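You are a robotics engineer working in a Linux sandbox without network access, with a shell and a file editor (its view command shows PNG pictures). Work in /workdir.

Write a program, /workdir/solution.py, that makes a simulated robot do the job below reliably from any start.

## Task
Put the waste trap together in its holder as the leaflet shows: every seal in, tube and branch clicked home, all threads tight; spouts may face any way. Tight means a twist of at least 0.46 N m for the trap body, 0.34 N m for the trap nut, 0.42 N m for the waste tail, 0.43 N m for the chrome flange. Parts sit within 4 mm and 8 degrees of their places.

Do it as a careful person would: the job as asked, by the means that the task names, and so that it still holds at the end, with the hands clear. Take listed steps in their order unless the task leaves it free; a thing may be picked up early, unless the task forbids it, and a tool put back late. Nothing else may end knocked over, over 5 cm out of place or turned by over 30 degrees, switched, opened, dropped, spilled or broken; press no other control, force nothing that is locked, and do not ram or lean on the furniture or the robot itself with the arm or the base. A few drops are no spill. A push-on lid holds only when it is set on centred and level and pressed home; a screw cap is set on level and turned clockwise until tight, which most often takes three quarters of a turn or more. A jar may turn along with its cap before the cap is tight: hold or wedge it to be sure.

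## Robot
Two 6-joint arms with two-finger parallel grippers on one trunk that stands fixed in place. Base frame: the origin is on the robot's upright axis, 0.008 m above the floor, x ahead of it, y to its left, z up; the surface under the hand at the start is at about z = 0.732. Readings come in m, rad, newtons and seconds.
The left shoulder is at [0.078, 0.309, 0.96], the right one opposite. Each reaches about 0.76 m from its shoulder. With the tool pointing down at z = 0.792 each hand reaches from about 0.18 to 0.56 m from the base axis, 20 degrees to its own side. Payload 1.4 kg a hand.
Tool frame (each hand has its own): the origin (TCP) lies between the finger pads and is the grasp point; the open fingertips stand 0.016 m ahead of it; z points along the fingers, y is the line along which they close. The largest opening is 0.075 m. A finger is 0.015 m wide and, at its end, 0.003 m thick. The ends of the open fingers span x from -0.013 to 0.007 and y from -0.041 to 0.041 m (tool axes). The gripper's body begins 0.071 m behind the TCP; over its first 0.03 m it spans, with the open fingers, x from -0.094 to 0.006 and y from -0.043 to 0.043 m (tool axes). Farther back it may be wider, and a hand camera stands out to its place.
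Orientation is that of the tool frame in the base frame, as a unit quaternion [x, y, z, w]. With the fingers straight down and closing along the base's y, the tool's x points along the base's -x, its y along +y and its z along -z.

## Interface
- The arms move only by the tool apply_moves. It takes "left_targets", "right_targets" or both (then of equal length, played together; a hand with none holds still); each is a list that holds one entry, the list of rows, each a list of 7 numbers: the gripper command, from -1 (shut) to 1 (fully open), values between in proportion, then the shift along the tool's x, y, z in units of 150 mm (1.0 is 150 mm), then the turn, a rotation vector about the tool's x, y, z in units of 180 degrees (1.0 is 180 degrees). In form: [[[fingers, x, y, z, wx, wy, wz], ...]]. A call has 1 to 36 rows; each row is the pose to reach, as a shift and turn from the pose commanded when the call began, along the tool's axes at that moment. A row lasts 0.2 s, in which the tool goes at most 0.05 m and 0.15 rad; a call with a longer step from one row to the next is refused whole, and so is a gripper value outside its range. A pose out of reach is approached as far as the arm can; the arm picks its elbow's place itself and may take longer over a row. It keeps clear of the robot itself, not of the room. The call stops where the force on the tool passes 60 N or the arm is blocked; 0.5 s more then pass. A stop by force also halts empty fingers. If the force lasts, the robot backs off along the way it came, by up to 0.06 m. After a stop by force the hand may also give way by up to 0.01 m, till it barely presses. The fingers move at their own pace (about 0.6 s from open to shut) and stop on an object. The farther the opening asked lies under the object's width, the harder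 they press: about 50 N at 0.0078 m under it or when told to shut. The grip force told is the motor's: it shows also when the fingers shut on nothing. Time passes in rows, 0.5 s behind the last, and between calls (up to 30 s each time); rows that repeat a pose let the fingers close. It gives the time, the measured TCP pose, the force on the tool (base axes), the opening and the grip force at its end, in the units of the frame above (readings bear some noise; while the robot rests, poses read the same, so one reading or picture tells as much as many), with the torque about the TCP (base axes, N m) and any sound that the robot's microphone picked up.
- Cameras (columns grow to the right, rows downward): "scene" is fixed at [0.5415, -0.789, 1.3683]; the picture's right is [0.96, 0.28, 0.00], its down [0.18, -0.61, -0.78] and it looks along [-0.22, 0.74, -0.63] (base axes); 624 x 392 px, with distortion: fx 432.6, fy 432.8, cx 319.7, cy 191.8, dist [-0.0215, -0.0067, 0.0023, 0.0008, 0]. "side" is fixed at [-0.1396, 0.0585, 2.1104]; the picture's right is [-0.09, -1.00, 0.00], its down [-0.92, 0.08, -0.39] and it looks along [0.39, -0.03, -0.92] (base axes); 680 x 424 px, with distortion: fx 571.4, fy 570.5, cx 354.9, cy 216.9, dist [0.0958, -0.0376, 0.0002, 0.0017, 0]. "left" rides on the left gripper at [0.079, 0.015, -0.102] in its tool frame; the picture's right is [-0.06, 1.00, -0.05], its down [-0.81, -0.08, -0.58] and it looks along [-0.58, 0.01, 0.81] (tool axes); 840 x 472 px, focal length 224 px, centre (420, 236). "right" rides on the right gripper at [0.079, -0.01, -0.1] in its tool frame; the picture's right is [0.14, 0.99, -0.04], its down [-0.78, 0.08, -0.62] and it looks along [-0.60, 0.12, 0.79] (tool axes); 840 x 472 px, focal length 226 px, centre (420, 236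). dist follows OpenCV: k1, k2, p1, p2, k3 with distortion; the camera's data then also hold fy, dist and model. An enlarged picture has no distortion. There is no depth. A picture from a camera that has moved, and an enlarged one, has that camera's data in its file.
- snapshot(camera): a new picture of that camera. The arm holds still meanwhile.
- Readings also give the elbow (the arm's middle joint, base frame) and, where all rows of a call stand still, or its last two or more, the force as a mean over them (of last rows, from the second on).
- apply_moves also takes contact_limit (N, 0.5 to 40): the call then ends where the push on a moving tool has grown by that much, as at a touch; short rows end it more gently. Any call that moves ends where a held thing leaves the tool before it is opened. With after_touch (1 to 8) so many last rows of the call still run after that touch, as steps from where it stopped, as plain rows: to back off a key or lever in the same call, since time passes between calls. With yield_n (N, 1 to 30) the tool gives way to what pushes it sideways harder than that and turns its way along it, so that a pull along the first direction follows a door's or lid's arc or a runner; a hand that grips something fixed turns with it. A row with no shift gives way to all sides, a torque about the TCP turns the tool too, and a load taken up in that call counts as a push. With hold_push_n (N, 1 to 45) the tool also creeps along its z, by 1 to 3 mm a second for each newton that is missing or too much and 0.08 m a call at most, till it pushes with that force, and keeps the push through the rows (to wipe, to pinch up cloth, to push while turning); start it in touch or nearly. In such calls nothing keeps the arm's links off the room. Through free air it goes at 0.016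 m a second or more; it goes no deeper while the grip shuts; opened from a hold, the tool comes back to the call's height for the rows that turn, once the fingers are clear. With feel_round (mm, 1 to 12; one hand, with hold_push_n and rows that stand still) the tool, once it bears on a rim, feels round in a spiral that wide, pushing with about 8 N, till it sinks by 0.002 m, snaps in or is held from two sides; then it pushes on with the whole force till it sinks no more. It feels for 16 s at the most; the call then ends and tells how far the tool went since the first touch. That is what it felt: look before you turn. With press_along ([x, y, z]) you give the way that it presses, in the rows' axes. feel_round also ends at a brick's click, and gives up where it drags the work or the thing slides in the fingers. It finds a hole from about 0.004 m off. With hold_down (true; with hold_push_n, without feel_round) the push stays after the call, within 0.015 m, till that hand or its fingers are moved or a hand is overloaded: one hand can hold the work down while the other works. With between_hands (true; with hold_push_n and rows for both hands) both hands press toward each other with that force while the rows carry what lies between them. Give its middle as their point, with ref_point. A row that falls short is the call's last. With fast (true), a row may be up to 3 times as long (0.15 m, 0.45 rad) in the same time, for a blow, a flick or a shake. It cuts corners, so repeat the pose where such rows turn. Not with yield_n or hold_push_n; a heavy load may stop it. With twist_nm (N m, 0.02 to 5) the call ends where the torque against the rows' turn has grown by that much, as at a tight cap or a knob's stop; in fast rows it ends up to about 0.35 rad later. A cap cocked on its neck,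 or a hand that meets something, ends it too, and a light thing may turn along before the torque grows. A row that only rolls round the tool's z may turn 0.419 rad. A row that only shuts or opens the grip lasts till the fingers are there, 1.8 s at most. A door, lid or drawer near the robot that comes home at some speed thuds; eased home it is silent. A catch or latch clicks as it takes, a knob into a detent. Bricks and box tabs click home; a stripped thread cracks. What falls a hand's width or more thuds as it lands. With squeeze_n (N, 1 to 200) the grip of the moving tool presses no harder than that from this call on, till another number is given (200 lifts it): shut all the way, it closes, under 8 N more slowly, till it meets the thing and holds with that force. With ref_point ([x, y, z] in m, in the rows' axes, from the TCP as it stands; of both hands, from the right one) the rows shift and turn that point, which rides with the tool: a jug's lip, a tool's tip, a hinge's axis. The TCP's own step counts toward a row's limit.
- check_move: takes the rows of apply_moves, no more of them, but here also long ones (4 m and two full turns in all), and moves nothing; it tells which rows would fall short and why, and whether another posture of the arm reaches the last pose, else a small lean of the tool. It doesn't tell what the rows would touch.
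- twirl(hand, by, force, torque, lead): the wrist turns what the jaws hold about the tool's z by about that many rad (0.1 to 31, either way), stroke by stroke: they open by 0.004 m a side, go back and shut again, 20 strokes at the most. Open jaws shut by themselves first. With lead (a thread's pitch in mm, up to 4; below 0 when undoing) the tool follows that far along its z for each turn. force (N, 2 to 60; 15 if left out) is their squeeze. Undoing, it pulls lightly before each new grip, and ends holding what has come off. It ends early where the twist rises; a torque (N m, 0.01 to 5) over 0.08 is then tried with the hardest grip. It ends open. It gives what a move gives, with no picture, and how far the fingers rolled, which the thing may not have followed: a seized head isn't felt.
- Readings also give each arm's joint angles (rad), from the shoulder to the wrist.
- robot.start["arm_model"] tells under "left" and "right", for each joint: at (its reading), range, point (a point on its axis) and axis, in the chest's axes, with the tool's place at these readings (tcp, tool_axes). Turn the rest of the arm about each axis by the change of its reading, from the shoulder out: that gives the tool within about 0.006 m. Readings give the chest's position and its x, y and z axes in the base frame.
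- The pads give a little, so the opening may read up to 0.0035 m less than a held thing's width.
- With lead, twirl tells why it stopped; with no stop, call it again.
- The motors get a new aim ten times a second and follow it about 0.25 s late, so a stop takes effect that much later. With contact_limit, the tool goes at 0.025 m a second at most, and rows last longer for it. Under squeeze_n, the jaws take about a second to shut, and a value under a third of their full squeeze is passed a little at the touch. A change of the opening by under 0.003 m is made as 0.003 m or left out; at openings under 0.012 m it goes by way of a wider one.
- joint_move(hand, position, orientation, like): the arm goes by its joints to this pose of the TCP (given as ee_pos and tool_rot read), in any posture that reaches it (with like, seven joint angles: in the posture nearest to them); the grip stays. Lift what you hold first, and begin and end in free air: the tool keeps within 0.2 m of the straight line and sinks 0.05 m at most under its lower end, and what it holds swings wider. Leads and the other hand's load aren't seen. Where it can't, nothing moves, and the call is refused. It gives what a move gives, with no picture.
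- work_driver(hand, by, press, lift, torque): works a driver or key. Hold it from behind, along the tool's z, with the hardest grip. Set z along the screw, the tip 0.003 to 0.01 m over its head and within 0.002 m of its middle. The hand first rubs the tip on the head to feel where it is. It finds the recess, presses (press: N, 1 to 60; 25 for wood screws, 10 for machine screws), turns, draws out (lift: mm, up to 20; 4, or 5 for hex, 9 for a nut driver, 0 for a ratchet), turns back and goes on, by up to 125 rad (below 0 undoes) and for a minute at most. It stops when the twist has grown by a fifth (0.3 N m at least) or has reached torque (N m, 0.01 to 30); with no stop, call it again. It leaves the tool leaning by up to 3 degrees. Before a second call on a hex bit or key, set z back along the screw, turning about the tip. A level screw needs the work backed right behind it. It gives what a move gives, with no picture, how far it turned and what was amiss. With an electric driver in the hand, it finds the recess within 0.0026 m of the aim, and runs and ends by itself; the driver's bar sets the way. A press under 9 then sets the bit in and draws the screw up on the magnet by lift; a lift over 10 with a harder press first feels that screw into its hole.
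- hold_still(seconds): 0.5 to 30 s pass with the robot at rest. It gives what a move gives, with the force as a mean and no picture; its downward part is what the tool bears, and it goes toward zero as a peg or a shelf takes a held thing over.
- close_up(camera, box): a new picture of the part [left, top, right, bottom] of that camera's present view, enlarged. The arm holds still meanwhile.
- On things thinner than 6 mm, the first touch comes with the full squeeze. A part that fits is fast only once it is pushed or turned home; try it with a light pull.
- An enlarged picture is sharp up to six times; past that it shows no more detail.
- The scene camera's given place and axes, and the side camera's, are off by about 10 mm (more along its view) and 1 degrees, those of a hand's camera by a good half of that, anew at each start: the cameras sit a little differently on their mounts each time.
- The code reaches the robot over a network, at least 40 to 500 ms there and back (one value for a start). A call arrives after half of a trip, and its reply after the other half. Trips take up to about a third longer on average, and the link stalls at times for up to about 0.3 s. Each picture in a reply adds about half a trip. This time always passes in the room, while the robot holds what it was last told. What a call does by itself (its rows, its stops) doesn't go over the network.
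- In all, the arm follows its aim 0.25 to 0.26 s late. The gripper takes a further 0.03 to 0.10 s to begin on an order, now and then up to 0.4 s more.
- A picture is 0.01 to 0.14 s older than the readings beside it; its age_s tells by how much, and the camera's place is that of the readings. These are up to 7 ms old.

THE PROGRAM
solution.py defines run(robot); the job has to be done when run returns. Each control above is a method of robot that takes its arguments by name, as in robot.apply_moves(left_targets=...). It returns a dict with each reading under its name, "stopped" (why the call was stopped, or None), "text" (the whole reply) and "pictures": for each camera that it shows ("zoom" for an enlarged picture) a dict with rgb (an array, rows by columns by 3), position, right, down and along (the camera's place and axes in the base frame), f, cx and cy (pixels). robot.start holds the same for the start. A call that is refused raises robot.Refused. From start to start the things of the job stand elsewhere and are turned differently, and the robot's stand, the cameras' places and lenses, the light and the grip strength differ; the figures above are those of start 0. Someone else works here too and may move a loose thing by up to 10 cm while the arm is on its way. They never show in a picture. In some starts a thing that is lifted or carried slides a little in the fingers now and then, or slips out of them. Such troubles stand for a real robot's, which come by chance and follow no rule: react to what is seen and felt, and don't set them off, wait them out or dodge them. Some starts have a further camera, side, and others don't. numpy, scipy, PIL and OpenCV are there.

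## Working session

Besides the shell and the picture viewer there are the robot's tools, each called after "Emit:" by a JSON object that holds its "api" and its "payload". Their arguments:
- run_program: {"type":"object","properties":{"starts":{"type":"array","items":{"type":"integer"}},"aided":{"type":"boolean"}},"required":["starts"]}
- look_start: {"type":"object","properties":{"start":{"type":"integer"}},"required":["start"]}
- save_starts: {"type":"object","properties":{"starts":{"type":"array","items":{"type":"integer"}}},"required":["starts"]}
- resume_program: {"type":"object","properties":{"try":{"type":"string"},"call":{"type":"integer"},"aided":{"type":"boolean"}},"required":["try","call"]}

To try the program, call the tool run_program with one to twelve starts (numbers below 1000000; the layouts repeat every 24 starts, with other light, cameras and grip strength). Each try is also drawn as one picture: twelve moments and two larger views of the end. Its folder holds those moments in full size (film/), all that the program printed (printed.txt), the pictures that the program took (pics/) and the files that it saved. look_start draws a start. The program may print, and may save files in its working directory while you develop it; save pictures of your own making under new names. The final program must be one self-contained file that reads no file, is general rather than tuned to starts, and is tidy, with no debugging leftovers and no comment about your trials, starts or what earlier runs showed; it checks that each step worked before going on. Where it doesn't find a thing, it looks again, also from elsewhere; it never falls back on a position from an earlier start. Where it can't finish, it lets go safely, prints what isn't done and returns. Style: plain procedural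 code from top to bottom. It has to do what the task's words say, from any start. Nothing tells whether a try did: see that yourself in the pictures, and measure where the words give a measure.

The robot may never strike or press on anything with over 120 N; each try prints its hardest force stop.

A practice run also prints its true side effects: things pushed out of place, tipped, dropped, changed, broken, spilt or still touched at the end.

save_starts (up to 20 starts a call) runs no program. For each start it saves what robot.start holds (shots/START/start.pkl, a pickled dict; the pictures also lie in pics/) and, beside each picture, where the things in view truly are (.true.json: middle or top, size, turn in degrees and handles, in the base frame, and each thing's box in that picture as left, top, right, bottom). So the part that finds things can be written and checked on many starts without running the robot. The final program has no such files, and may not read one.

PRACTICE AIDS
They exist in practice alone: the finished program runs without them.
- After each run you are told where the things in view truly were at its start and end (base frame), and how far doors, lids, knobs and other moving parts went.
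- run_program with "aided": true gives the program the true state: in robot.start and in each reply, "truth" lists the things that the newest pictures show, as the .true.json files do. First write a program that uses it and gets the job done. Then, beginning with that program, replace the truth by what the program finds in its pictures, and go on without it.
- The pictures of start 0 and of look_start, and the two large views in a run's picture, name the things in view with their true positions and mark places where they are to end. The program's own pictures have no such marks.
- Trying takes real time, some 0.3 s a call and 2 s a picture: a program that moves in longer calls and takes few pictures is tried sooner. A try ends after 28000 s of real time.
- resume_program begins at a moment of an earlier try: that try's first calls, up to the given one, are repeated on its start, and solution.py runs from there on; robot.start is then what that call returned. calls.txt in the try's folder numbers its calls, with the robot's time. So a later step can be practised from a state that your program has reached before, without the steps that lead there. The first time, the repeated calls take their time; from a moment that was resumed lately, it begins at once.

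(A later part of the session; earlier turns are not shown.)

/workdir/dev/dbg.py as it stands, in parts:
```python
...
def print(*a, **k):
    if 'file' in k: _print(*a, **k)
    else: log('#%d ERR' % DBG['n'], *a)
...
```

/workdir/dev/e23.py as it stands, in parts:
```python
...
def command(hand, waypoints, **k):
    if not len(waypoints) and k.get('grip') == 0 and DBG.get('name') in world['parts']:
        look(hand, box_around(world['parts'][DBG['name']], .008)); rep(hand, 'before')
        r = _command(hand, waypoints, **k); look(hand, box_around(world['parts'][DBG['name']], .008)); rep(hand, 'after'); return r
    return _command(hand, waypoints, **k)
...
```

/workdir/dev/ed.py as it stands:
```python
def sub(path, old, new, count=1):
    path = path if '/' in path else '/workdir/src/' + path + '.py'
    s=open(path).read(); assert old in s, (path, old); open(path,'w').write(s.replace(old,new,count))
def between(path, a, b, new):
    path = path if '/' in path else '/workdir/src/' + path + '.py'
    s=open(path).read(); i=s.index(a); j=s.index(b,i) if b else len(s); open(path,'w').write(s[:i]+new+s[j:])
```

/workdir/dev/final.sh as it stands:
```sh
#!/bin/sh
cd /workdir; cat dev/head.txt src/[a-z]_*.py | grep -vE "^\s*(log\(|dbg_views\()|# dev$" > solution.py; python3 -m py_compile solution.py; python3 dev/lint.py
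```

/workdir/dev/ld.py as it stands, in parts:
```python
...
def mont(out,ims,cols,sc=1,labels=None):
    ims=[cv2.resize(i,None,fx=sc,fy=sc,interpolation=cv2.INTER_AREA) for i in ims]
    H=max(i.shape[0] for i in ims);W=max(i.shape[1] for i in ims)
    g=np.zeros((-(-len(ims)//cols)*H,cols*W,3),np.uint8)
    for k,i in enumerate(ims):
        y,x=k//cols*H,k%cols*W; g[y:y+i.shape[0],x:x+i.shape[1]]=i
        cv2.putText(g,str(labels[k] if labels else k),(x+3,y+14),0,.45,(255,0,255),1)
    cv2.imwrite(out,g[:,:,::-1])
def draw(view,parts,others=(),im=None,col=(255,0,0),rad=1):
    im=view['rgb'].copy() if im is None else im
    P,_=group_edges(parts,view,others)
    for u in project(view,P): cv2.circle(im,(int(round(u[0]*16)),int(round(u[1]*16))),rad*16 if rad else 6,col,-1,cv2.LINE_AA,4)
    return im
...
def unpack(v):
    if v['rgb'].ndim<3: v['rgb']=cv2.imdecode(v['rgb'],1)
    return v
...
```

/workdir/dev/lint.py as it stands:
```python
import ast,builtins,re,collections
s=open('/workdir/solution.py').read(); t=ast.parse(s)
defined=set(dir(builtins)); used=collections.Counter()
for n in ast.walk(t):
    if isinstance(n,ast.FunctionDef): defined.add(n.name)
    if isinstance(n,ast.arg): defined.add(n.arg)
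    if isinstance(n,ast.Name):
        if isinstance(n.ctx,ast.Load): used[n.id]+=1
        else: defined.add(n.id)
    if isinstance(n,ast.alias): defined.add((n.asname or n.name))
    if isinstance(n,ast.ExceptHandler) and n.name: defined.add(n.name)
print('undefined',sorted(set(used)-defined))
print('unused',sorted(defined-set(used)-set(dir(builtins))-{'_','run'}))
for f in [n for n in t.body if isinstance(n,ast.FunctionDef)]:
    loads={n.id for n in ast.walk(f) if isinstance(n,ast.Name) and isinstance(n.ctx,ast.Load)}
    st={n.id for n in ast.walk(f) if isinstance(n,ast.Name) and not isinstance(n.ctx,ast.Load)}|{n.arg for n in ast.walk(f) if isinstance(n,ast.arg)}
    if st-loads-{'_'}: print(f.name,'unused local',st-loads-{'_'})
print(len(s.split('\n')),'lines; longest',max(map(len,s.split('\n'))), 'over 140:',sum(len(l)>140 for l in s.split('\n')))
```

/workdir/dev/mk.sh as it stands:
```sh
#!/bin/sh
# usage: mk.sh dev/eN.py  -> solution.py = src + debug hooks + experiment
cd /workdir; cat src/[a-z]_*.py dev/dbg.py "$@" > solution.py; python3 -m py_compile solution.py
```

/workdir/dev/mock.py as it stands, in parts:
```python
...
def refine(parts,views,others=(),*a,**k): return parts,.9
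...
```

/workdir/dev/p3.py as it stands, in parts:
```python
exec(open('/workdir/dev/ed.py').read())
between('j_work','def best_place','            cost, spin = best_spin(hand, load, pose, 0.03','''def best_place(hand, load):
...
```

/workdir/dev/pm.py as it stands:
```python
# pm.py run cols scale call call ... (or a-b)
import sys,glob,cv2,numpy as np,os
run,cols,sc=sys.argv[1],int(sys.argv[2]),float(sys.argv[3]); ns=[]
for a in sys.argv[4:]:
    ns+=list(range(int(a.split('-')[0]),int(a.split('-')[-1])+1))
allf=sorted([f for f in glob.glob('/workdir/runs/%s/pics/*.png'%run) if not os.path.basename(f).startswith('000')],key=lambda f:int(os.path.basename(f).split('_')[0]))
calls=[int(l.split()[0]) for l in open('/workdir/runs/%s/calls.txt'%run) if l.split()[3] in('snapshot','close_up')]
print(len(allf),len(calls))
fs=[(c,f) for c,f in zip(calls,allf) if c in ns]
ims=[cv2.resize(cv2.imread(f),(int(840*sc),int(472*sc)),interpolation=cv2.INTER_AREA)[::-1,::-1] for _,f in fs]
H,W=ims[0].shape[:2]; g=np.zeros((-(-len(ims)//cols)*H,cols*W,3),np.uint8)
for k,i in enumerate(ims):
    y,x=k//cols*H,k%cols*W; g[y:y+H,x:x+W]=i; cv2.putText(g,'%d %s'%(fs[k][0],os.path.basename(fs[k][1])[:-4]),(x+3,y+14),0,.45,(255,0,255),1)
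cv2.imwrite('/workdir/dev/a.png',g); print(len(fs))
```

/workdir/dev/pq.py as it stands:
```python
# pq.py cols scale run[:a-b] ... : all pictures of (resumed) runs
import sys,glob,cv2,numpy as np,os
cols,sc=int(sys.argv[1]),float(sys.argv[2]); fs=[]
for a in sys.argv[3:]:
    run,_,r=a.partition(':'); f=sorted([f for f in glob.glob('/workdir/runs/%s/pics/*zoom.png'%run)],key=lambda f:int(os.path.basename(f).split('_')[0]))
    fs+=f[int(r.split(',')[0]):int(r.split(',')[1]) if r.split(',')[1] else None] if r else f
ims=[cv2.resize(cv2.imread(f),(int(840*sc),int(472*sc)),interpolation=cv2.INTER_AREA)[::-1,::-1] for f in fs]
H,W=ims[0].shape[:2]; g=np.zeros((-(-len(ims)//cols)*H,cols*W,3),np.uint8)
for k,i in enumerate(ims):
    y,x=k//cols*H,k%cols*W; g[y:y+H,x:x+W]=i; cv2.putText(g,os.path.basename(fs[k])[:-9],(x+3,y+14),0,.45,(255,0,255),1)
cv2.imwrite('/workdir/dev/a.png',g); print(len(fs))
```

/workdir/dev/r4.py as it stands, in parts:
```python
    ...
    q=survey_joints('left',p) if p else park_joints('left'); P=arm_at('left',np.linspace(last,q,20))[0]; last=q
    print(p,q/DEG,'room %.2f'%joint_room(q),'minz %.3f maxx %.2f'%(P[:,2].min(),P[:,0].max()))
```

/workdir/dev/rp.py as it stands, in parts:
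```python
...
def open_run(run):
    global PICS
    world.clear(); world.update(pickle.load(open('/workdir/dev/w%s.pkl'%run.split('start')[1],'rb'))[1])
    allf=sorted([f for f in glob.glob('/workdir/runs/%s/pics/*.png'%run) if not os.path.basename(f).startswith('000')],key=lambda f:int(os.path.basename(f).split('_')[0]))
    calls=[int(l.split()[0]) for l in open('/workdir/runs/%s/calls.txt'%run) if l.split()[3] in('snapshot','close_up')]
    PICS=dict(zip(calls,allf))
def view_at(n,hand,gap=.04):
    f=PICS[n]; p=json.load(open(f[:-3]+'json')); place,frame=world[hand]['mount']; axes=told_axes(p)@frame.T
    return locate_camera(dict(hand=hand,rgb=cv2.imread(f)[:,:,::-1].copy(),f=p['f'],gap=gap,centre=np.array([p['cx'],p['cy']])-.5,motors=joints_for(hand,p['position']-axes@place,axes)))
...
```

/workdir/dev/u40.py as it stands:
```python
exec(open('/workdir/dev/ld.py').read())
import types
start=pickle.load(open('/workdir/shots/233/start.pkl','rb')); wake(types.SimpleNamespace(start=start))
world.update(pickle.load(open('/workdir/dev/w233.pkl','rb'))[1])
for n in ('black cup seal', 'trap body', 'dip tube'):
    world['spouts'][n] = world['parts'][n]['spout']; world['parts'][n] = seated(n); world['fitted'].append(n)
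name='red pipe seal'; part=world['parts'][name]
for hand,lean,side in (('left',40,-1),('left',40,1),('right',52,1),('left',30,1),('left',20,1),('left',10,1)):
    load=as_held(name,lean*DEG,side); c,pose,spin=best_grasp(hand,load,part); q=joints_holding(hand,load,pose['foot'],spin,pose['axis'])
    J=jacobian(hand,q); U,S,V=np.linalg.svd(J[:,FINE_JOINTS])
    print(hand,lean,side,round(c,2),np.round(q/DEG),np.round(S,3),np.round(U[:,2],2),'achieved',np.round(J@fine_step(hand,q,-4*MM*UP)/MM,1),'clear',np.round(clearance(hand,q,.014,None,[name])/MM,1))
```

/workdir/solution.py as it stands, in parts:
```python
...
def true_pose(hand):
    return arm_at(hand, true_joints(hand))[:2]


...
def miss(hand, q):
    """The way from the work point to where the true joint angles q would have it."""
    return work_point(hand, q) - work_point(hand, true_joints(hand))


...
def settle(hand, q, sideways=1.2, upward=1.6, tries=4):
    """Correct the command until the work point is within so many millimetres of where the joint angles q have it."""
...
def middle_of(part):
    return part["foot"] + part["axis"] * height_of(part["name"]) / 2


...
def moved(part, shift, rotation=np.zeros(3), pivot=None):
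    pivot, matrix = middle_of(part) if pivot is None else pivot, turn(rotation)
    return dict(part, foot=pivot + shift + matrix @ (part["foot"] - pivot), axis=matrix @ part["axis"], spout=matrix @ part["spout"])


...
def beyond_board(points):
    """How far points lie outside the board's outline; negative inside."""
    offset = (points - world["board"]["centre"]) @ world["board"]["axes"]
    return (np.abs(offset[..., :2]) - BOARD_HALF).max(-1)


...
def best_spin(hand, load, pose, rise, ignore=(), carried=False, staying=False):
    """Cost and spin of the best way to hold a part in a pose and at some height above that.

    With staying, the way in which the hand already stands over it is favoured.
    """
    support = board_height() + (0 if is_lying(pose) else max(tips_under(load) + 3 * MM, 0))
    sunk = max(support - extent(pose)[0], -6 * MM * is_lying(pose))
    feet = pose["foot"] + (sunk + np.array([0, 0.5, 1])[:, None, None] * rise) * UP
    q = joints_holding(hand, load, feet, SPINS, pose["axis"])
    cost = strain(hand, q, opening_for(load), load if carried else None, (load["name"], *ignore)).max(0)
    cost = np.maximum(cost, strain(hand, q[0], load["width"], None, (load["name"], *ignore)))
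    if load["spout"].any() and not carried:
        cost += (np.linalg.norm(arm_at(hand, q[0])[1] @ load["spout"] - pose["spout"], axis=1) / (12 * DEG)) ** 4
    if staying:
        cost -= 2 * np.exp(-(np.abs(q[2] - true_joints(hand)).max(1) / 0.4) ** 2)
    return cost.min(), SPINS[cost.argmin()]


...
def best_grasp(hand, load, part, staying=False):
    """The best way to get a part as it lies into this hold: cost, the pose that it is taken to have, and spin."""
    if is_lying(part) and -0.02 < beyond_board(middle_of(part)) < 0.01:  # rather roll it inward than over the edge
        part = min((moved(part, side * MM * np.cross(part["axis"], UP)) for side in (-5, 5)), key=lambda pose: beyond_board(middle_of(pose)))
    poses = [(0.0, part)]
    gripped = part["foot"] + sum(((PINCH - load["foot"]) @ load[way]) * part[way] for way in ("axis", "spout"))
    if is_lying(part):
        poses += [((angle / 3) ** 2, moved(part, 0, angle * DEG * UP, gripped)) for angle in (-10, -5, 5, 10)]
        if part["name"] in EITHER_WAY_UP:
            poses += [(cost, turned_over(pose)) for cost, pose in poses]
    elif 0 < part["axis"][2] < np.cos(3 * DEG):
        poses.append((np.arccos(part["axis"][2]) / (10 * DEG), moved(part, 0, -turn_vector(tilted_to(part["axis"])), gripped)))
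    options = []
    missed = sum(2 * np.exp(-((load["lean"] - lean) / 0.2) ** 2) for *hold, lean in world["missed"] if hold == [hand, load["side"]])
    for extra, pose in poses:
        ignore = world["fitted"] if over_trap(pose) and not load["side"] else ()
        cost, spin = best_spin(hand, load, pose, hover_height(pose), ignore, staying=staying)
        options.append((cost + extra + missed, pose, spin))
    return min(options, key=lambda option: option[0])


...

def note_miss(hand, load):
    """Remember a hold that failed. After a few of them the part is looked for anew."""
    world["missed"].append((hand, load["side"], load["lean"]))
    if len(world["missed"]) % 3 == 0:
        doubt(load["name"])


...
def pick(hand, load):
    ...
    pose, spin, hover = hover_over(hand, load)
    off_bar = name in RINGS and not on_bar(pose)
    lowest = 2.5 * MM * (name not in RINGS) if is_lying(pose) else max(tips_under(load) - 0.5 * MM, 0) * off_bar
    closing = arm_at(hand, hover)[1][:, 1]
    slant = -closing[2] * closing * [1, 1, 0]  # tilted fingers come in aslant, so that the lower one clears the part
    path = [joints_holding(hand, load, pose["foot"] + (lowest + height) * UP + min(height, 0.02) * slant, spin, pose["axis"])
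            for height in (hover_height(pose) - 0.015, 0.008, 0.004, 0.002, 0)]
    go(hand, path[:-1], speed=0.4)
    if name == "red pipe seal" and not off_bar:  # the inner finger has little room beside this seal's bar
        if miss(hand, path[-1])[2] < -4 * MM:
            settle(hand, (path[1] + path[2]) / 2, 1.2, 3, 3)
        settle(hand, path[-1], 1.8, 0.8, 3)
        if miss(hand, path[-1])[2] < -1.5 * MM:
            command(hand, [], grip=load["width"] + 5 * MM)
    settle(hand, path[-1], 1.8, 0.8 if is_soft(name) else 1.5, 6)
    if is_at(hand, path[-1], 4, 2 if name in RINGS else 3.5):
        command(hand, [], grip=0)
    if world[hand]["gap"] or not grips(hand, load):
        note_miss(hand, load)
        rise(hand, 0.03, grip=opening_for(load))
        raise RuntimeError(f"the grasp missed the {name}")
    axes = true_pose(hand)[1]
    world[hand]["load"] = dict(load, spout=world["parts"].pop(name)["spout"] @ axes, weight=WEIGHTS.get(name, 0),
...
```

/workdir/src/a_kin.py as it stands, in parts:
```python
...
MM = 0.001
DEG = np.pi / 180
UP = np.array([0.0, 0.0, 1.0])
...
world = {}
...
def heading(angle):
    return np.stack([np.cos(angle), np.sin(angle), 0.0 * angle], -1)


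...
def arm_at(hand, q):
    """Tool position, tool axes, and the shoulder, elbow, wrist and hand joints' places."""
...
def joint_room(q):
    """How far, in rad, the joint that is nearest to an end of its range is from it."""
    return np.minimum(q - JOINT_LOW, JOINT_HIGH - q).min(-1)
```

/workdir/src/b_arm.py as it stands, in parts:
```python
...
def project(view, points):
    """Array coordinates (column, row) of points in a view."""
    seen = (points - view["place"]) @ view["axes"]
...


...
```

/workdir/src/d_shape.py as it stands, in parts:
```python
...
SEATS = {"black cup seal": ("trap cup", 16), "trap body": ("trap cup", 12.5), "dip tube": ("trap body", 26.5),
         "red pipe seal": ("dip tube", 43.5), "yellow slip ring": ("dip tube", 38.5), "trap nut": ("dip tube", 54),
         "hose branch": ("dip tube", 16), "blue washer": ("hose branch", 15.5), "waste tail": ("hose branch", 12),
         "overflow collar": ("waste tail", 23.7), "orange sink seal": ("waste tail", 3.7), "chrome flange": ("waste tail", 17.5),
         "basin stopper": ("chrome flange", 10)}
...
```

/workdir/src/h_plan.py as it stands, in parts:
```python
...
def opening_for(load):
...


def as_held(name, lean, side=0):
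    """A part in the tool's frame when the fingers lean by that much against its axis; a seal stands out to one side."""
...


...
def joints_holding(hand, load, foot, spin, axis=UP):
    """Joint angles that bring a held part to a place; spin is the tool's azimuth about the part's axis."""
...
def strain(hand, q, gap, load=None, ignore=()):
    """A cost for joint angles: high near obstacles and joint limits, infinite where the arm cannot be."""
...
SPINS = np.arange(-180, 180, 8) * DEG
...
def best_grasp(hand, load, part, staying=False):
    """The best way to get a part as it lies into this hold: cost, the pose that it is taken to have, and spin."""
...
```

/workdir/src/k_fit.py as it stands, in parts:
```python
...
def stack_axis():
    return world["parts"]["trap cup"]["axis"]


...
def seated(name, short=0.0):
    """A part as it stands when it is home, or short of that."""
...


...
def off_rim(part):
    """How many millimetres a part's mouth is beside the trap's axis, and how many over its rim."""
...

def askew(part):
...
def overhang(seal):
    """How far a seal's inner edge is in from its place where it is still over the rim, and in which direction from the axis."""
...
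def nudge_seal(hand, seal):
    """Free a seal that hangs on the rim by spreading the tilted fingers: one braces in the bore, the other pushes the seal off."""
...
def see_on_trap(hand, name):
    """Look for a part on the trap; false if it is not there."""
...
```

Emit:
{"api": "resume_program", "payload": {"try": "067_start233", "call": 207, "aided": true}}

```text
start 233: the program ran to its end; ended at 500 s after 47 calls; force stops 0; side effects: st taper is still touched; picture: runs/074_start233/film.png
truly, at the start (base frame, m): black cup seal middle [0.427, 0.116, 0.757], turned -104.0 degrees; red pipe seal middle [0.547, 0.188, 0.757], turned 79.0 degrees; yellow slip ring middle [0.341, -0.227, 0.757], turned -82.0 degrees; blue washer middle [0.409, -0.341, 0.757], turned 76.0 degrees; overflow collar middle [0.484, -0.344, 0.757], turned 33.0 degrees; orange sink seal middle [0.452, 0.213, 0.758], turned -104.0 degrees; basin stopper middle [0.648, 0.076, 0.761], turned -136.0 degrees; trap body middle [0.448, -0.239, 0.779], turned -77.0 degrees; dip tube middle [0.539, 0.111, 0.763], turned -97.0 degrees; trap nut middle [0.364, -0.136, 0.759], turned 15.0 degrees; hose branch middle [0.386, -0.018, 0.775], turned 112.0 degrees; waste tail middle [0.671, 0.287, 0.768], turned -89.0 degrees; chrome flange middle [0.257, -0.336, 0.761], turned 41.0 degrees; green work board middle [0.481, -0.027, 0.749], turned -104.0 degrees; trap cup middle [0.523, -0.038, 0.773], turned -104.0 degrees
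truly, at the end (base frame, m): red pipe seal middle [0.548, 0.187, 0.793], turned 80.0 degrees; yellow slip ring middle [0.341, -0.227, 0.757], turned -82.0 degrees; blue washer middle [0.409, -0.341, 0.757], turned 76.0 degrees; overflow collar middle [0.484, -0.344, 0.757], turned 33.0 degrees; orange sink seal middle [0.452, 0.213, 0.758], turned -104.0 degrees; basin stopper middle [0.648, 0.076, 0.761], turned -136.0 degrees; trap body middle [0.514, -0.03, 0.819], turned 139.0 degrees; dip tube middle [0.523, -0.038, 0.86], turned -109.0 degrees; trap nut middle [0.364, -0.136, 0.759], turned 15.0 degrees; hose branch middle [0.386, -0.018, 0.775], turned 112.0 degrees; waste tail middle [0.671, 0.287, 0.768], turned -89.0 degrees; chrome flange middle [0.257, -0.336, 0.761], turned 41.0 degrees; trap cup middle [0.523, -0.038, 0.773], turned -106.0 degrees; green work board middle [0.481, -0.027, 0.749], turned -104.0 degrees; scrap tray middle [0.778, 0.404, 0.747], turned -46.0 degrees; leaflet middle [0.768, -0.104, 0.869], turned -104.0 degrees
```

Emit:
{"api": "resume_program", "payload": {"try": "067_start229", "call": 173, "aided": true}}

```text
start 229: the program ran to its end; ended at 396 s after 16 calls; force stops 0; side effects: st tube is still touched; picture: runs/075_start229/film.png
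truly, at the start (base frame, m): black cup seal middle [0.416, 0.184, 0.753], turned -86.0 degrees; red pipe seal middle [0.505, 0.292, 0.753], turned -93.0 degrees; yellow slip ring middle [0.439, -0.172, 0.753], turned 103.0 degrees; blue washer middle [0.539, -0.256, 0.753], turned 79.0 degrees; overflow collar middle [0.646, -0.24, 0.753], turned -20.0 degrees; orange sink seal middle [0.407, 0.283, 0.754], turned -92.0 degrees; basin stopper middle [0.544, 0.335, 0.756], turned 169.0 degrees; trap body middle [0.392, 0.077, 0.775], turned 122.0 degrees; dip tube middle [0.661, 0.191, 0.759], turned 166.0 degrees; trap nut middle [0.462, -0.068, 0.755], turned -145.0 degrees; hose branch middle [0.538, 0.17, 0.771], turned -95.0 degrees; waste tail middle [0.474, 0.407, 0.764], turned 2.0 degrees; chrome flange middle [0.477, -0.234, 0.757], turned 123.0 degrees; green work board middle [0.511, 0.065, 0.745], turned -86.0 degrees; trap cup middle [0.554, 0.068, 0.769], turned -86.0 degrees; numbered head middle [0.59, 0.654, 0.841], turned -86.0 degrees
truly, at the end (base frame, m): black cup seal middle [0.554, 0.068, 0.781], turned -46.0 degrees; red pipe seal middle [0.505, 0.292, 0.753], turned -93.0 degrees; yellow slip ring middle [0.439, -0.172, 0.753], turned 103.0 degrees; blue washer middle [0.539, -0.256, 0.753], turned 79.0 degrees; overflow collar middle [0.646, -0.24, 0.753], turned -20.0 degrees; orange sink seal middle [0.407, 0.283, 0.754], turned -92.0 degrees; basin stopper middle [0.544, 0.335, 0.756], turned 169.0 degrees; trap body middle [0.56, 0.059, 0.815], turned -55.0 degrees; dip tube middle [0.662, 0.192, 0.796], turned 0.0 degrees; trap nut middle [0.462, -0.068, 0.755], turned -145.0 degrees; hose branch middle [0.538, 0.17, 0.771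], turned -95.0 degrees; waste tail middle [0.474, 0.407, 0.764], turned 2.0 degrees; chrome flange middle [0.477, -0.234, 0.757], turned 123.0 degrees; trap cup middle [0.554, 0.068, 0.769], turned -88.0 degrees; leaflet middle [0.811, 0.084, 0.865], turned -85.0 degrees; green work board middle [0.511, 0.065, 0.745], turned -86.0 degrees
```

```bash
cd /workdir && sh dev/final.sh; cat runs/074_start233/log.txt | cut -c1-200; echo; cat runs/075_start229/log.txt | cut -c1-200; python3 dev/pq.py 4 0.38 075_start229:2,10
```

```text
undefined []
unused []
2335 lines; longest 141 over 140: 1
fit [-1.3, 0.7, -0.6, -1.0, 0.4, -0.2, -1.9, 3.7, 3.1, -0.4, -0.1, 0.3, -0.0, 1.9, 2.9]
#2 PICK red pipe seal left lean 40 -1 t 438
#4 seen [547.7, 179.3, 751.1] over board 7.4 [0.01, -0.01, 1.0] T [0.547, 0.188, 0.757] 0
  settle 1 [8.0, -1.2, 4.8] [-0.9, -0.1, 1.5]
  settle 3 [-0.8, -0.1, 7.5] [1.1, -0.0, 4.1]
  settle 6 [4.2, 0.1, 4.4] [3.3, 1.0, 4.5]
#17 ERR the grasp missed the red pipe seal
#17 PICK red pipe seal left lean 40 1 t 456
#19 seen [547.3, 177.5, 751.3] over board 7.5 [0.01, 0.01, 1.0] T [0.549, 0.188, 0.757] 0
  settle 1 [5.4, 0.8, 1.4] [0.5, -0.1, -0.4]
  settle 3 [0.5, -0.1, 5.6] [0.1, -0.1, 4.4]
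  settle 6 [2.8, -0.6, 4.1] [2.6, -2.0, 4.4]
#32 ERR the grasp missed the red pipe seal
#32 PICK red pipe seal right lean 52 1 t 476
#35 seen [550.4, 174.9, 748.8] over board 5.1 [0.01, -0.0, 1.0] T [0.549, 0.188, 0.757] 0
  settle 0 [0.8, -0.2, 0.1] [0.8, -0.2, 0.1]
  settle 3 [0.8, -0.3, 6.1] [-0.6, 0.1, -3.5]
  settle 3 [-0.6, 0.1, -3.5] [-0.6, 0.9, 0.3]
#43 before r p [36.3, 205.4, 21.4] a-q [0.1, 1.0, -0.2, 0.3, -0.4, 0.1] F [0.4, 0.0, 0.5] Tz -0.01 g 14.6 0.1  
#45 after r p [35.7, 206.3, 21.1] a-q [0.1, 0.9, -0.1, 0.2, -0.6, 0.1] F [-1.7, -0.5, 1.2] Tz 0.07 g 2.7 55.1  
#47 picked gap 2.7 off [-0.1, -0.5, 0.2] [-0.5, -2.0, 0.6]

fit [0.1, 0.1, -0.3, -0.9, 2.1, 0.0, -6.7, 0.5, -1.3, -0.1, -0.4, 0.6, 0.4, 1.8, 3.1]
#3 seen [671.5, 202.1, 751.8] over board -2.8 [-0.01, 1.0, -0.02] T [0.67, 0.191, 0.759] 90
#3 PICK dip tube left lean -60 0 t 379
#5 seen [671.2, 201.1, 751.8] over board -2.4 [-0.02, 1.0, -0.01] T [0.67, 0.191, 0.759] 90
  settle 5 [0.8, 1.4, 6.2] [1.5, -0.7, 0.8]
#12 before l p [108.5, 148.7, 23.4] a-q [-0.2, 0.9, 0.1, 1.9, -0.5, -0.1] F [3.4, 0.9, 1.6] Tz -0.01 g 46.7 0.1  
#14 after l p [110.7, 148.6, 23.5] a-q [-0.2, 1.0, -0.4, 2.9, -0.5, -0.2] F [1.3, 0.4, 3.1] Tz 0.0 g 30.9 56.5  
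#16 picked gap 30.9 off [4.6, -0.3, 2.8] [-0.7, 0.2, -1.3]
4
```

```bash
cd /workdir && ls runs/074_start233/m | head -20 | tr '\n' ' '; cat > dev/u43.py <<'EOF'
exec(open('/workdir/dev/u40.py').read().split('for hand,lean,side')[0])
along=world['board']['axes'][:,1]; acr=world['board']['axes'][:,0]; ims=[]
for hand,lean,side in (('left',40,-1),('left',40,1),('right',52,1)):
    load=as_held(name,lean*DEG,side); c,pose,spin=best_grasp(hand,load,part); q=joints_holding(hand,load,pose['foot'],SPINS,pose['axis'])
    mis=np.arcsin(arm_at(hand,q)[1][:,:,1]@along)/DEG; cost=strain(hand,q,opening_for(load),None,[name]); k=abs(SPINS-spin)<.6
    print(hand,side,[(int(a),round(float(b),1)) for a,b in zip(mis[k],cost[k])])
for pat in ('004','019','035'):
    d=pickle.load(open(sorted(glob.glob('/workdir/runs/074_start233/m/%s_*.pkl'%pat))[0],'rb')); v=unpack(d['view']); p=refine(d['after'],[v],tilt_spread=4*DEG)[0][0]; im=draw(v,[p],rad=0)
    for z,L,col in ((3,16,(0,0,255)),(0,25,(255,255,0)),(-8,25,(0,255,255))):
        P=np.array([p['foot']+MM*(a*5*acr+b*L*along+z*UP) for a,b in ((1,1),(1,-1),(-1,-1),(-1,1))]); cv2.polylines(im,[np.int32(project(v,P))],True,col,1,cv2.LINE_AA)
    ims.append(im[::-1,::-1][80:400,210:630].copy())
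mont('/workdir/dev/a.png',ims,3)
EOF
python3 dev/u43.py
```

```text
004_1.pkl 019_2.pkl 035_3.pkl 047_4.pkl left -1 [(38, 2.8), (30, 2.4), (22, 2.1), (14, 2.0), (6, 2.0), (-1, 2.3), (-9, 3.5), (-17, inf), (-25, inf)]
left 1 [(-18, inf), (-10, inf), (-2, 2.7), (5, 2.1), (13, 2.0), (21, 2.1), (29, 2.4), (37, 2.7), (45, 3.3)]
right 1 [(62, 6.5), (54, inf), (46, inf), (38, 4.1), (30, 2.2), (22, 2.2), (14, 5.3), (6, inf), (-1, inf)]
```

View /workdir/dev/a.png

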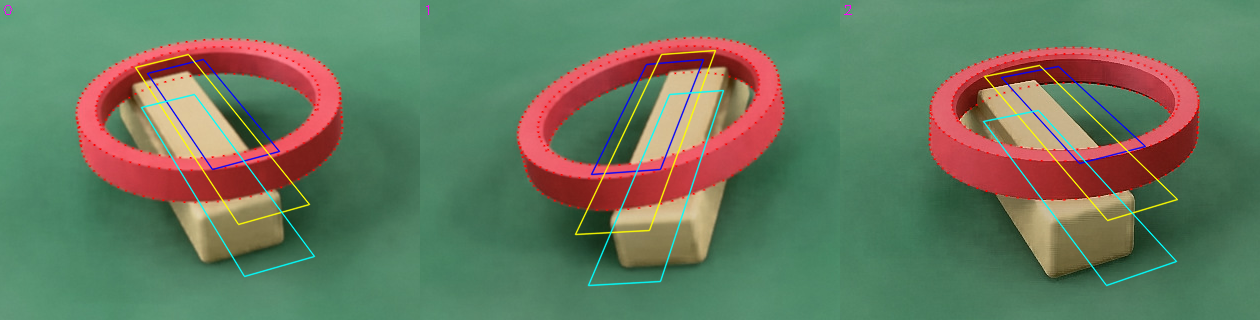

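```bash
cd /workdir && python3 - <<'EOF'
exec(open('/workdir/dev/ed.py').read())
sub('j_work', '''    if name == "red pipe seal" and not off_bar:  # the inner finger has little room beside this seal's bar
        if miss(hand, path[-1])[2] < -4 * MM:
            settle(hand, (path[1] + path[2]) / 2, 1.2, 3, 3)
        settle(hand, path[-1], 1.8, 0.8, 3)
        if miss(hand, path[-1])[2] < -1.5 * MM:
            command(hand, [], grip=load["width"] + 5 * MM)
''', '')
sub('j_work', '''def note_miss(hand, load):
    """Remember a hold that failed. After a few of them the part is looked for anew."""
    world["missed"].append((hand, load["side"], load["lean"]))
''', '''def shun(hand, load):
    """Remember a hold that failed and, for a seal, the side from which it was taken."""
    world["missed"].append((hand, load["side"], load["lean"], load["side"] * true_pose(hand)[1][:, 1]))


def note_miss(hand, load):
    """After a few holds have failed, the part is looked for anew."""
    shun(hand, load)
''')
sub('j_work', '''                world["missed"].append((hand, load["side"], load["lean"]))
''', '''                shun(hand, load)
''')
sub('h_plan', '''for *hold, lean in world["missed"]''', '''for *hold, lean, _ in world["missed"]''')
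sub('h_plan', '''    if staying:
''', '''    if load["side"] and not carried:
        cost += 2 * sum(load["side"] * arm_at(hand, q[0])[1][..., 1] @ wall > 0.5 for *_, wall in world["missed"])
    if staying:
''')
sub('h_plan', '''        part = min((moved(part, side * MM * np.cross(part["axis"], UP)) for side in (-5, 5)), key=lambda pose: beyond_board(middle_of(pose)))
''', '''        roll = 5 * MM * np.cross(part["axis"], UP)
        part = min(moved(part, roll), moved(part, -roll), key=lambda pose: beyond_board(middle_of(pose)))
''')
EOF
grep -n '"missed"' src/*.py | cut -c1-170; sh dev/final.sh; diff dev/solution_067.py solution.py; sh dev/mk.sh dev/e23.py
```

```text
src/h_plan.py:235:        cost += 2 * sum(load["side"] * arm_at(hand, q[0])[1][..., 1] @ wall > 0.5 for *_, wall in world["missed"])
src/h_plan.py:268:    missed = sum(2 * np.exp(-((load["lean"] - lean) / 0.2) ** 2) for *hold, lean, _ in world["missed"] if hold == [hand, load["side"]])
src/j_work.py:183:    world["missed"].append((hand, load["side"], load["lean"], load["side"] * true_pose(hand)[1][:, 1]))
src/j_work.py:189:    if len(world["missed"]) % 3 == 0:
src/j_work.py:330:        if name == "blue washer" and (len(world["missed"]) > 1 or not on_bar(world["parts"][name])):
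undefined []
unused []
2337 lines; longest 140 over 140: 0
1245a1246,1251
> def by_ends(name):
>     """A hold on a lying tube's end faces, which needs no room beside it."""
>     foot = PINCH + [0, -height_of(name) / 2, radius_of(name) - 4 * MM]
>     return dict(solid(name, foot, np.array([0.0, 1.0, 0.0])), lean=90 * DEG, side=0, width=height_of(name))
> 
> 
1262c1268,1269
<     across = unit(np.array([0, 1, 0]) - load["axis"][1] * load["axis"])
---
>     reference = np.eye(3)[int(abs(load["axis"][1]) < 0.9)]
>     across = unit(reference - (reference @ load["axis"]) * load["axis"])
1294a1302,1303
>     if load["side"] and not carried:
>         cost += 2 * sum(load["side"] * arm_at(hand, q[0])[1][..., 1] @ wall > 0.5 for *_, wall in world["missed"])
1314a1324,1326
>     if is_lying(part) and -0.02 < beyond_board(middle_of(part)) < 0.01:  # rather roll it inward than over the edge
>         roll = 5 * MM * np.cross(part["axis"], UP)
>         part = min(moved(part, roll), moved(part, -roll), key=lambda pose: beyond_board(middle_of(pose)))
1324c1336
<     missed = sum(2 * np.exp(-((load["lean"] - lean) / 0.2) ** 2) for *hold, lean in world["missed"] if hold == [hand, load["side"]])
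---
>     missed = sum(2 * np.exp(-((load["lean"] - lean) / 0.2) ** 2) for *hold, lean, _ in world["missed"] if hold == [hand, load["side"]])
1642a1655,1659
> def shun(hand, load):
>     """Remember a hold that failed and, for a seal, the side from which it was taken."""
>     world["missed"].append((hand, load["side"], load["lean"], load["side"] * true_pose(hand)[1][:, 1]))
> 
> 
1644,1645c1661,1662
<     """Remember a hold that failed. After a few of them the part is looked for anew."""
<     world["missed"].append((hand, load["side"], load["lean"]))
---
>     """After a few holds have failed, the part is looked for anew."""
>     shun(hand, load)
1664c1681
<                 world["missed"].append((hand, load["side"], load["lean"]))
---
>                 shun(hand, load)
1690c1707,1709
<     path = [joints_holding(hand, load, pose["foot"] + (lowest + height) * UP, spin, pose["axis"])
---
>     closing = arm_at(hand, hover)[1][:, 1]
>     slant = -closing[2] * closing * [1, 1, 0]  # tilted fingers come in aslant, so that the lower one clears the part
>     path = [joints_holding(hand, load, pose["foot"] + (lowest + height) * UP + min(height, 0.02) * slant, spin, pose["axis"])
1769a1789,1790
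>     if part["name"] == "dip tube" and all(best_grasp(hand, load, part)[0] == np.inf for hand in HANDS for load in loads):
>         loads = [by_ends("dip tube")]
```

Emit:
{"api": "resume_program", "payload": {"try": "067_start233", "call": 207, "aided": true}}

```text
start 233: the program ran to its end; ended at 463 s after 26 calls; force stops 0; side effects: st taper is still touched; picture: runs/076_start233/film.png
truly, at the start (base frame, m): black cup seal middle [0.427, 0.116, 0.757], turned -104.0 degrees; red pipe seal middle [0.547, 0.188, 0.757], turned 79.0 degrees; yellow slip ring middle [0.341, -0.227, 0.757], turned -82.0 degrees; blue washer middle [0.409, -0.341, 0.757], turned 76.0 degrees; overflow collar middle [0.484, -0.344, 0.757], turned 33.0 degrees; orange sink seal middle [0.452, 0.213, 0.758], turned -104.0 degrees; basin stopper middle [0.648, 0.076, 0.761], turned -136.0 degrees; trap body middle [0.448, -0.239, 0.779], turned -77.0 degrees; dip tube middle [0.539, 0.111, 0.763], turned -97.0 degrees; trap nut middle [0.364, -0.136, 0.759], turned 15.0 degrees; hose branch middle [0.386, -0.018, 0.775], turned 112.0 degrees; waste tail middle [0.671, 0.287, 0.768], turned -89.0 degrees; chrome flange middle [0.257, -0.336, 0.761], turned 41.0 degrees; green work board middle [0.481, -0.027, 0.749], turned -104.0 degrees; trap cup middle [0.523, -0.038, 0.773], turned -104.0 degrees
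truly, at the end (base frame, m): red pipe seal middle [0.548, 0.188, 0.793], turned 79.0 degrees; yellow slip ring middle [0.341, -0.227, 0.757], turned -82.0 degrees; blue washer middle [0.409, -0.341, 0.757], turned 76.0 degrees; overflow collar middle [0.484, -0.344, 0.757], turned 33.0 degrees; orange sink seal middle [0.452, 0.213, 0.758], turned -104.0 degrees; basin stopper middle [0.648, 0.076, 0.761], turned -136.0 degrees; trap body middle [0.514, -0.03, 0.819], turned 139.0 degrees; dip tube middle [0.523, -0.038, 0.86], turned -109.0 degrees; trap nut middle [0.364, -0.136, 0.759], turned 15.0 degrees; hose branch middle [0.386, -0.018, 0.775], turned 112.0 degrees; waste tail middle [0.671, 0.287, 0.768], turned -89.0 degrees; chrome flange middle [0.257, -0.336, 0.761], turned 41.0 degrees; trap cup middle [0.523, -0.038, 0.773], turned -106.0 degrees; green work board middle [0.481, -0.027, 0.749], turned -104.0 degrees; scrap tray middle [0.778, 0.404, 0.747], turned -46.0 degrees; leaflet middle [0.768, -0.104, 0.869], turned -104.0 degrees
```

```bash
cd /workdir && sh dev/final.sh >/dev/null; cat runs/076_start233/log.txt | cut -c1-200
```

```text
fit [-1.3, 0.7, -0.6, -1.0, 0.4, -0.2, -1.9, 3.7, 3.1, -0.4, -0.1, 0.3, -0.0, 1.9, 2.9]
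#2 PICK red pipe seal left lean 40 -1 t 438
#4 seen [547.5, 179.1, 751.6] over board 8.0 [0.01, -0.01, 1.0] T [0.547, 0.188, 0.757] 0
  settle 6 [4.3, -0.6, 6.4] [2.2, 1.7, 3.7]
#12 ERR the grasp missed the red pipe seal
#12 PICK red pipe seal left lean 40 1 t 451
#14 seen [547.3, 179.4, 751.7] over board 8.0 [0.01, -0.01, 1.0] T [0.547, 0.188, 0.757] 0
  settle 6 [0.6, 0.1, 4.0] [1.4, -1.6, 2.0]
#22 before l p [40.3, 210.9, 27.2] a-q [0.2, 0.8, -0.1, -0.6, 0.6, 0.1] F [0.0, -0.2, 0.0] Tz -0.03 g 14.3 0.0  
#24 after l p [39.5, 213.3, 26.7] a-q [0.0, 0.7, -0.2, -0.9, 0.4, -0.0] F [-2.5, 0.0, 0.7] Tz -0.01 g 2.7 55.2  
#26 picked gap 2.7 off [0.2, -0.4, 2.4] [-0.8, -1.7, 0.7]
```

```bash
cd /workdir && python3 - <<'EOF'
exec(open('/workdir/dev/ed.py').read())
sub('h_plan', '''        roll = 5 * MM * np.cross(part["axis"], UP)
        part = min(moved(part, roll), moved(part, -roll), key=lambda pose: beyond_board(middle_of(pose)))
''', '''        roll = np.cross(part["axis"], UP)
        part = moved(part, (beyond_board(middle_of(part)) - beyond_board(middle_of(part) + 5 * MM * roll)) * roll)
''')
EOF
sh dev/final.sh; awk '$4=="joint_move"{printf "J%s:%d ", $1,$2} $4=="snapshot"&&$1>70{printf "s%s ", $1}' runs/067_start225/calls.txt
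```

```text
undefined []
unused []
2337 lines; longest 140 over 140: 0
J155:332 J157:337 J206:427 J209:434 J415:716 J443:761 J537:942 J539:947 J694:1108 J696:1111 J698:1113 J804:1340 J832:1374 
```

```bash
cd /workdir && sed -n 684,706p runs/067_start225/calls.txt | awk '{printf "%s:%s:%s ", $1,$2,substr($4,1,1)}'; python3 dev/pm.py 067_start225 4 0.38 672-760
```

```text
684:1095.0:a 685:1096.0:a 686:1096.9:a 687:1097.9:a 688:1098.8:a 689:1099.8:a 690:1101.2:a 691:1102.4:a 692:1102.4:c 693:1107.2:a 694:1108.0:j 695:1110.3:a 696:1111.1:j 697:1112.3:a 698:1113.4:j 699:1118.8:a 700:1123.4:a 701:1123.4:c 702:1125.3:a 703:1125.3:c 704:1129.7:a 705:1134.1:a 706:1134.1:c 166 166
15
```

View /workdir/dev/a.png

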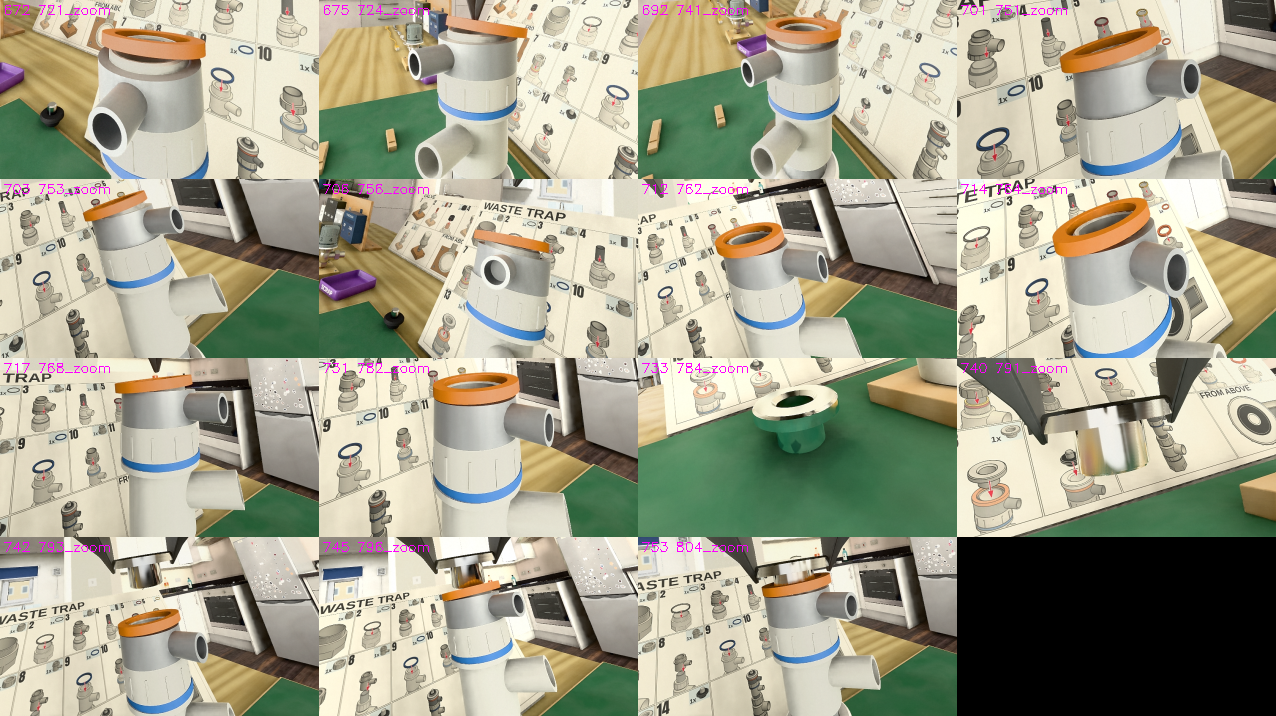

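```bash
cd /workdir && cat dev/rp.py dev/u34.py; grep -n -A28 "^def joints_for" src/a_kin.py; grep -n -A6 "^def joint_room" src/a_kin.py
```

```text
# helpers to replay a clean run offline
exec(open('/workdir/dev/ld.py').read())
import json
def log(*a): pass
DBG=dict(n=0)
def open_run(run):
    global PICS
    world.clear(); world.update(pickle.load(open('/workdir/dev/w%s.pkl'%run.split('start')[1],'rb'))[1])
    allf=sorted([f for f in glob.glob('/workdir/runs/%s/pics/*.png'%run) if not os.path.basename(f).startswith('000')],key=lambda f:int(os.path.basename(f).split('_')[0]))
    calls=[int(l.split()[0]) for l in open('/workdir/runs/%s/calls.txt'%run) if l.split()[3] in('snapshot','close_up')]
    PICS=dict(zip(calls,allf))
def view_at(n,hand,gap=.04):
    f=PICS[n]; p=json.load(open(f[:-3]+'json')); place,frame=world[hand]['mount']; axes=told_axes(p)@frame.T
    return locate_camera(dict(hand=hand,rgb=cv2.imread(f)[:,:,::-1].copy(),f=p['f'],gap=gap,centre=np.array([p['cx'],p['cy']])-.5,motors=joints_for(hand,p['position']-axes@place,axes)))
def pose_of(v): return arm_at(v['hand'],v['q'])[:2]
exec(open('/workdir/dev/rp.py').read())
open_run('060_start215')
world['spouts']['trap body']=heading(-40*DEG)
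for n in ('black cup seal','trap body','dip tube'): world['parts'][n]=seated(n); world['fitted'].append(n)
R='red pipe seal'; ims=[]; labels=[]
_m=measure
def measure(*a,**k):
    o,s=_m(*a,**k); DBG['share']=s; DBG['found']=o; return o,s
def ss(v,others=()):
    try: see_stack(v,others); return 'ok'
    except RuntimeError: return 'FAIL'
for n in (234,253): v=view_at(n,'left',.003); print(n,ss(v),DBG['share'],rim_for(R))
p,sc=locate_on_trap(R,v); print(off_rim(p),askew(p)/DEG,overhang(p),sc); world['parts'][R]=p; world['fitted'].append(R)
for n in (262,264,267,272,283,286,289,299,302,329):
    v=view_at(n,'left'); pos,axes=pose_of(v); held=moved(as_held('yellow slip ring',np.arcsin(-axes[2,0])),pos,turn_vector(axes),np.zeros(3))
    y,ys=locate_ring(scattered(held),v,upper_stack()); keep=dict(world['parts'])
    world['fitted'].pop(); r0=ss(v,[y]); s0=DBG['share']; rim0=rim_for(R); p,sc=locate_on_trap(R,v); red=(np.round(off_rim(p),1),round(askew(p)/DEG)); y0=(y['foot']-rim0)/MM; world['fitted'].append(R); world['parts']=dict(keep)
    r=ss(v,[y]); print(n,r,'%.2f'%DBG['share'],np.round(rim_for(R)*1e3,1),'Y',np.round((y['foot']-rim_for(R))/MM,1),'| no seal',r0,'%.2f'%s0,np.round(rim0*1e3,1),'Y',np.round(y0,1),round(askew(y)/DEG),'red',red)
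    ims.append(draw(v,[y],(),draw(v,DBG['found'],[y],rad=0),(0,0,255),0)[::-1,::-1][:330,220:640].copy()); labels.append(n)
    pass
mont('dev/a.png',ims,4,1,labels)
79:def joints_for(hand, position, axes):
80-    x, z = axes[..., 0], axes[..., 2]
81-    knuckle = position - HAND_LINK * z - HAND_OFFSET * x - shoulder(hand)
82-    swing = azimuth_of(knuckle)
83-    out, across = heading(swing), heading(swing + np.pi / 2)
84-    yaw = np.arcsin(np.clip((z * across).sum(-1), -1, 1))
85-    link = np.arctan2((z * out).sum(-1), z[..., 2])
86-    link = np.where(link < -np.pi / 4, link + 2 * np.pi, link)
87-    far = (knuckle * out).sum(-1) - 0.02 - WRIST_LINK * np.sin(link)
88-    high = knuckle[..., 2] - WRIST_LINK * np.cos(link)
89-    bend = np.arccos(np.clip((far ** 2 + high ** 2 - UPPER_ARM ** 2 - FOREARM ** 2) / (2 * UPPER_ARM * FOREARM), -1, 1))
90-    lift = np.arctan2(far, high) - np.arctan2(FOREARM * np.sin(bend), UPPER_ARM + FOREARM * np.cos(bend))
91-    level_x = np.cos(link)[..., None] * out - np.sin(link)[..., None] * UP
92-    roll = np.arctan2((x * np.cross(z, level_x)).sum(-1), (x * level_x).sum(-1))
93-    return np.stack([swing, lift, bend + ELBOW_KINK, link - lift - bend - ELBOW_KINK, yaw, roll], -1)
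94-
95-
96-def joint_room(q):
97-    """How far, in rad, the joint that is nearest to an end of its range is from it."""
98-    return np.minimum(q - JOINT_LOW, JOINT_HIGH - q).min(-1)
96:def joint_room(q):
97-    """How far, in rad, the joint that is nearest to an end of its range is from it."""
98-    return np.minimum(q - JOINT_LOW, JOINT_HIGH - q).min(-1)
```

```bash
cd /workdir && cat > dev/u44.py <<'EOF'
exec(open('/workdir/dev/rp.py').read())
open_run('067_start225'); N='orange sink seal'
world['spouts'].update({'trap body':heading(176*DEG),'hose branch':heading(-158*DEG),'overflow collar':heading(-176*DEG)})
for n in list(SEATS)[:list(SEATS).index(N)]: world['parts'][n]=seated(n); world['fitted'].append(n)
def r1(v, k=1, d=1): return np.round(np.asarray(v) * k, d).tolist()
def rel(n): return ''
class Stop(Exception): pass
def true_joints(hand): return V['q']
def look_at_joint(hand,part): return V
_strain=strain
def strain(hand,q,*a):
    c=_strain(hand,q,*a)
    if q.ndim==3 and q.shape[1]==19: print('  cost',r1(c.max(0),1,0)); print('  room',r1(joint_room(q).min(0),1,2))
    return c
def travel(hand,q,*a,**k): print('  goal',r1(q,1/DEG,0),'room %.2f'%joint_room(q)); raise Stop
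for n,hand in ((672,'right'),(692,'right'),(714,'left')):
    V=view_at(n,hand,.07)
    for _ in range(2):
        try: ok=see_on_trap(hand,N)
        except RuntimeError as e: ok=e
    p=world['parts'][N]; print(n,ok,r1(off_rim(p)),r1(askew(p)/DEG),r1(overhang(p)[0],1e3),r1(overhang(p)[1]),'q',r1(V['q'],1/DEG,0),'lean',r1(np.arcsin(-true_pose(hand)[1][2,0])/DEG),'stack',r1(stack_axis(),1/DEG))
    try: nudge_seal(hand,p)
    except Stop: pass
EOF
python3 dev/u44.py
```

```text
672 True [4.0, -1.1] 12.9 4.5 [-1.0, -0.1, 0.0] q [28.0, 35.0, 62.0, 30.0, 6.0, 7.0] lean 52.2 stack [0.1, -0.1, 57.3]
  cost [inf, inf, inf, inf, inf, inf, inf, 2.0, 1.0, 1.0, 1.0, 1.0, inf, inf, inf, inf, inf, inf, inf]
  room [-0.52, -0.35, -0.21, -0.21, -0.21, -0.21, -0.21, 0.17, 0.31, 0.36, 0.33, 0.22, -0.18, -0.21, -0.21, -0.21, -0.21, -0.4, -0.59]
  goal [23.0, 47.0, 38.0, 53.0, 22.0, -14.0] room 0.22
692 True [3.6, -1.8] 6.5 3.7 [-0.7, -0.7, 0.0] q [23.0, 52.0, 28.0, 60.0, 22.0, -13.0] lean 43.7 stack [-0.1, -0.2, 57.3]
  cost [inf, inf, inf, inf, inf, inf, inf, inf, inf, inf, inf, inf, inf, inf, inf, inf, inf, inf, inf]
  room [-0.24, -0.21, -0.21, -0.21, -0.21, -0.21, -0.21, -0.21, -0.21, -0.21, -0.21, -0.21, -0.21, -0.21, -0.21, -0.34, -0.47, -0.6, -0.7]
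  goal [21.0, 67.0, 14.0, 122.0, 38.0, -111.0] room -0.60
714 the trap does not stand as it did [0.0, -3.7] 0.0 -1000.0 [-0.8, 0.6, -0.0] q [-35.0, 33.0, 70.0, 17.0, 2.0, -1.0] lean 60.4 stack [-0.1, -0.2, 57.3]
  cost [inf, inf, inf, inf, inf, inf, inf, 1.0, 1.0, 0.0, 0.0, 1.0, 3.0, inf, inf, inf, inf, inf, inf]
  room [-0.63, -0.4, -0.21, -0.21, -0.21, -0.21, -0.09, 0.28, 0.41, 0.45, 0.42, 0.32, 0.06, -0.21, -0.21, -0.21, -0.21, -0.37, -0.62]
  goal [-37.0, 46.0, 44.0, 41.0, 21.0, -12.0] room 0.32
```

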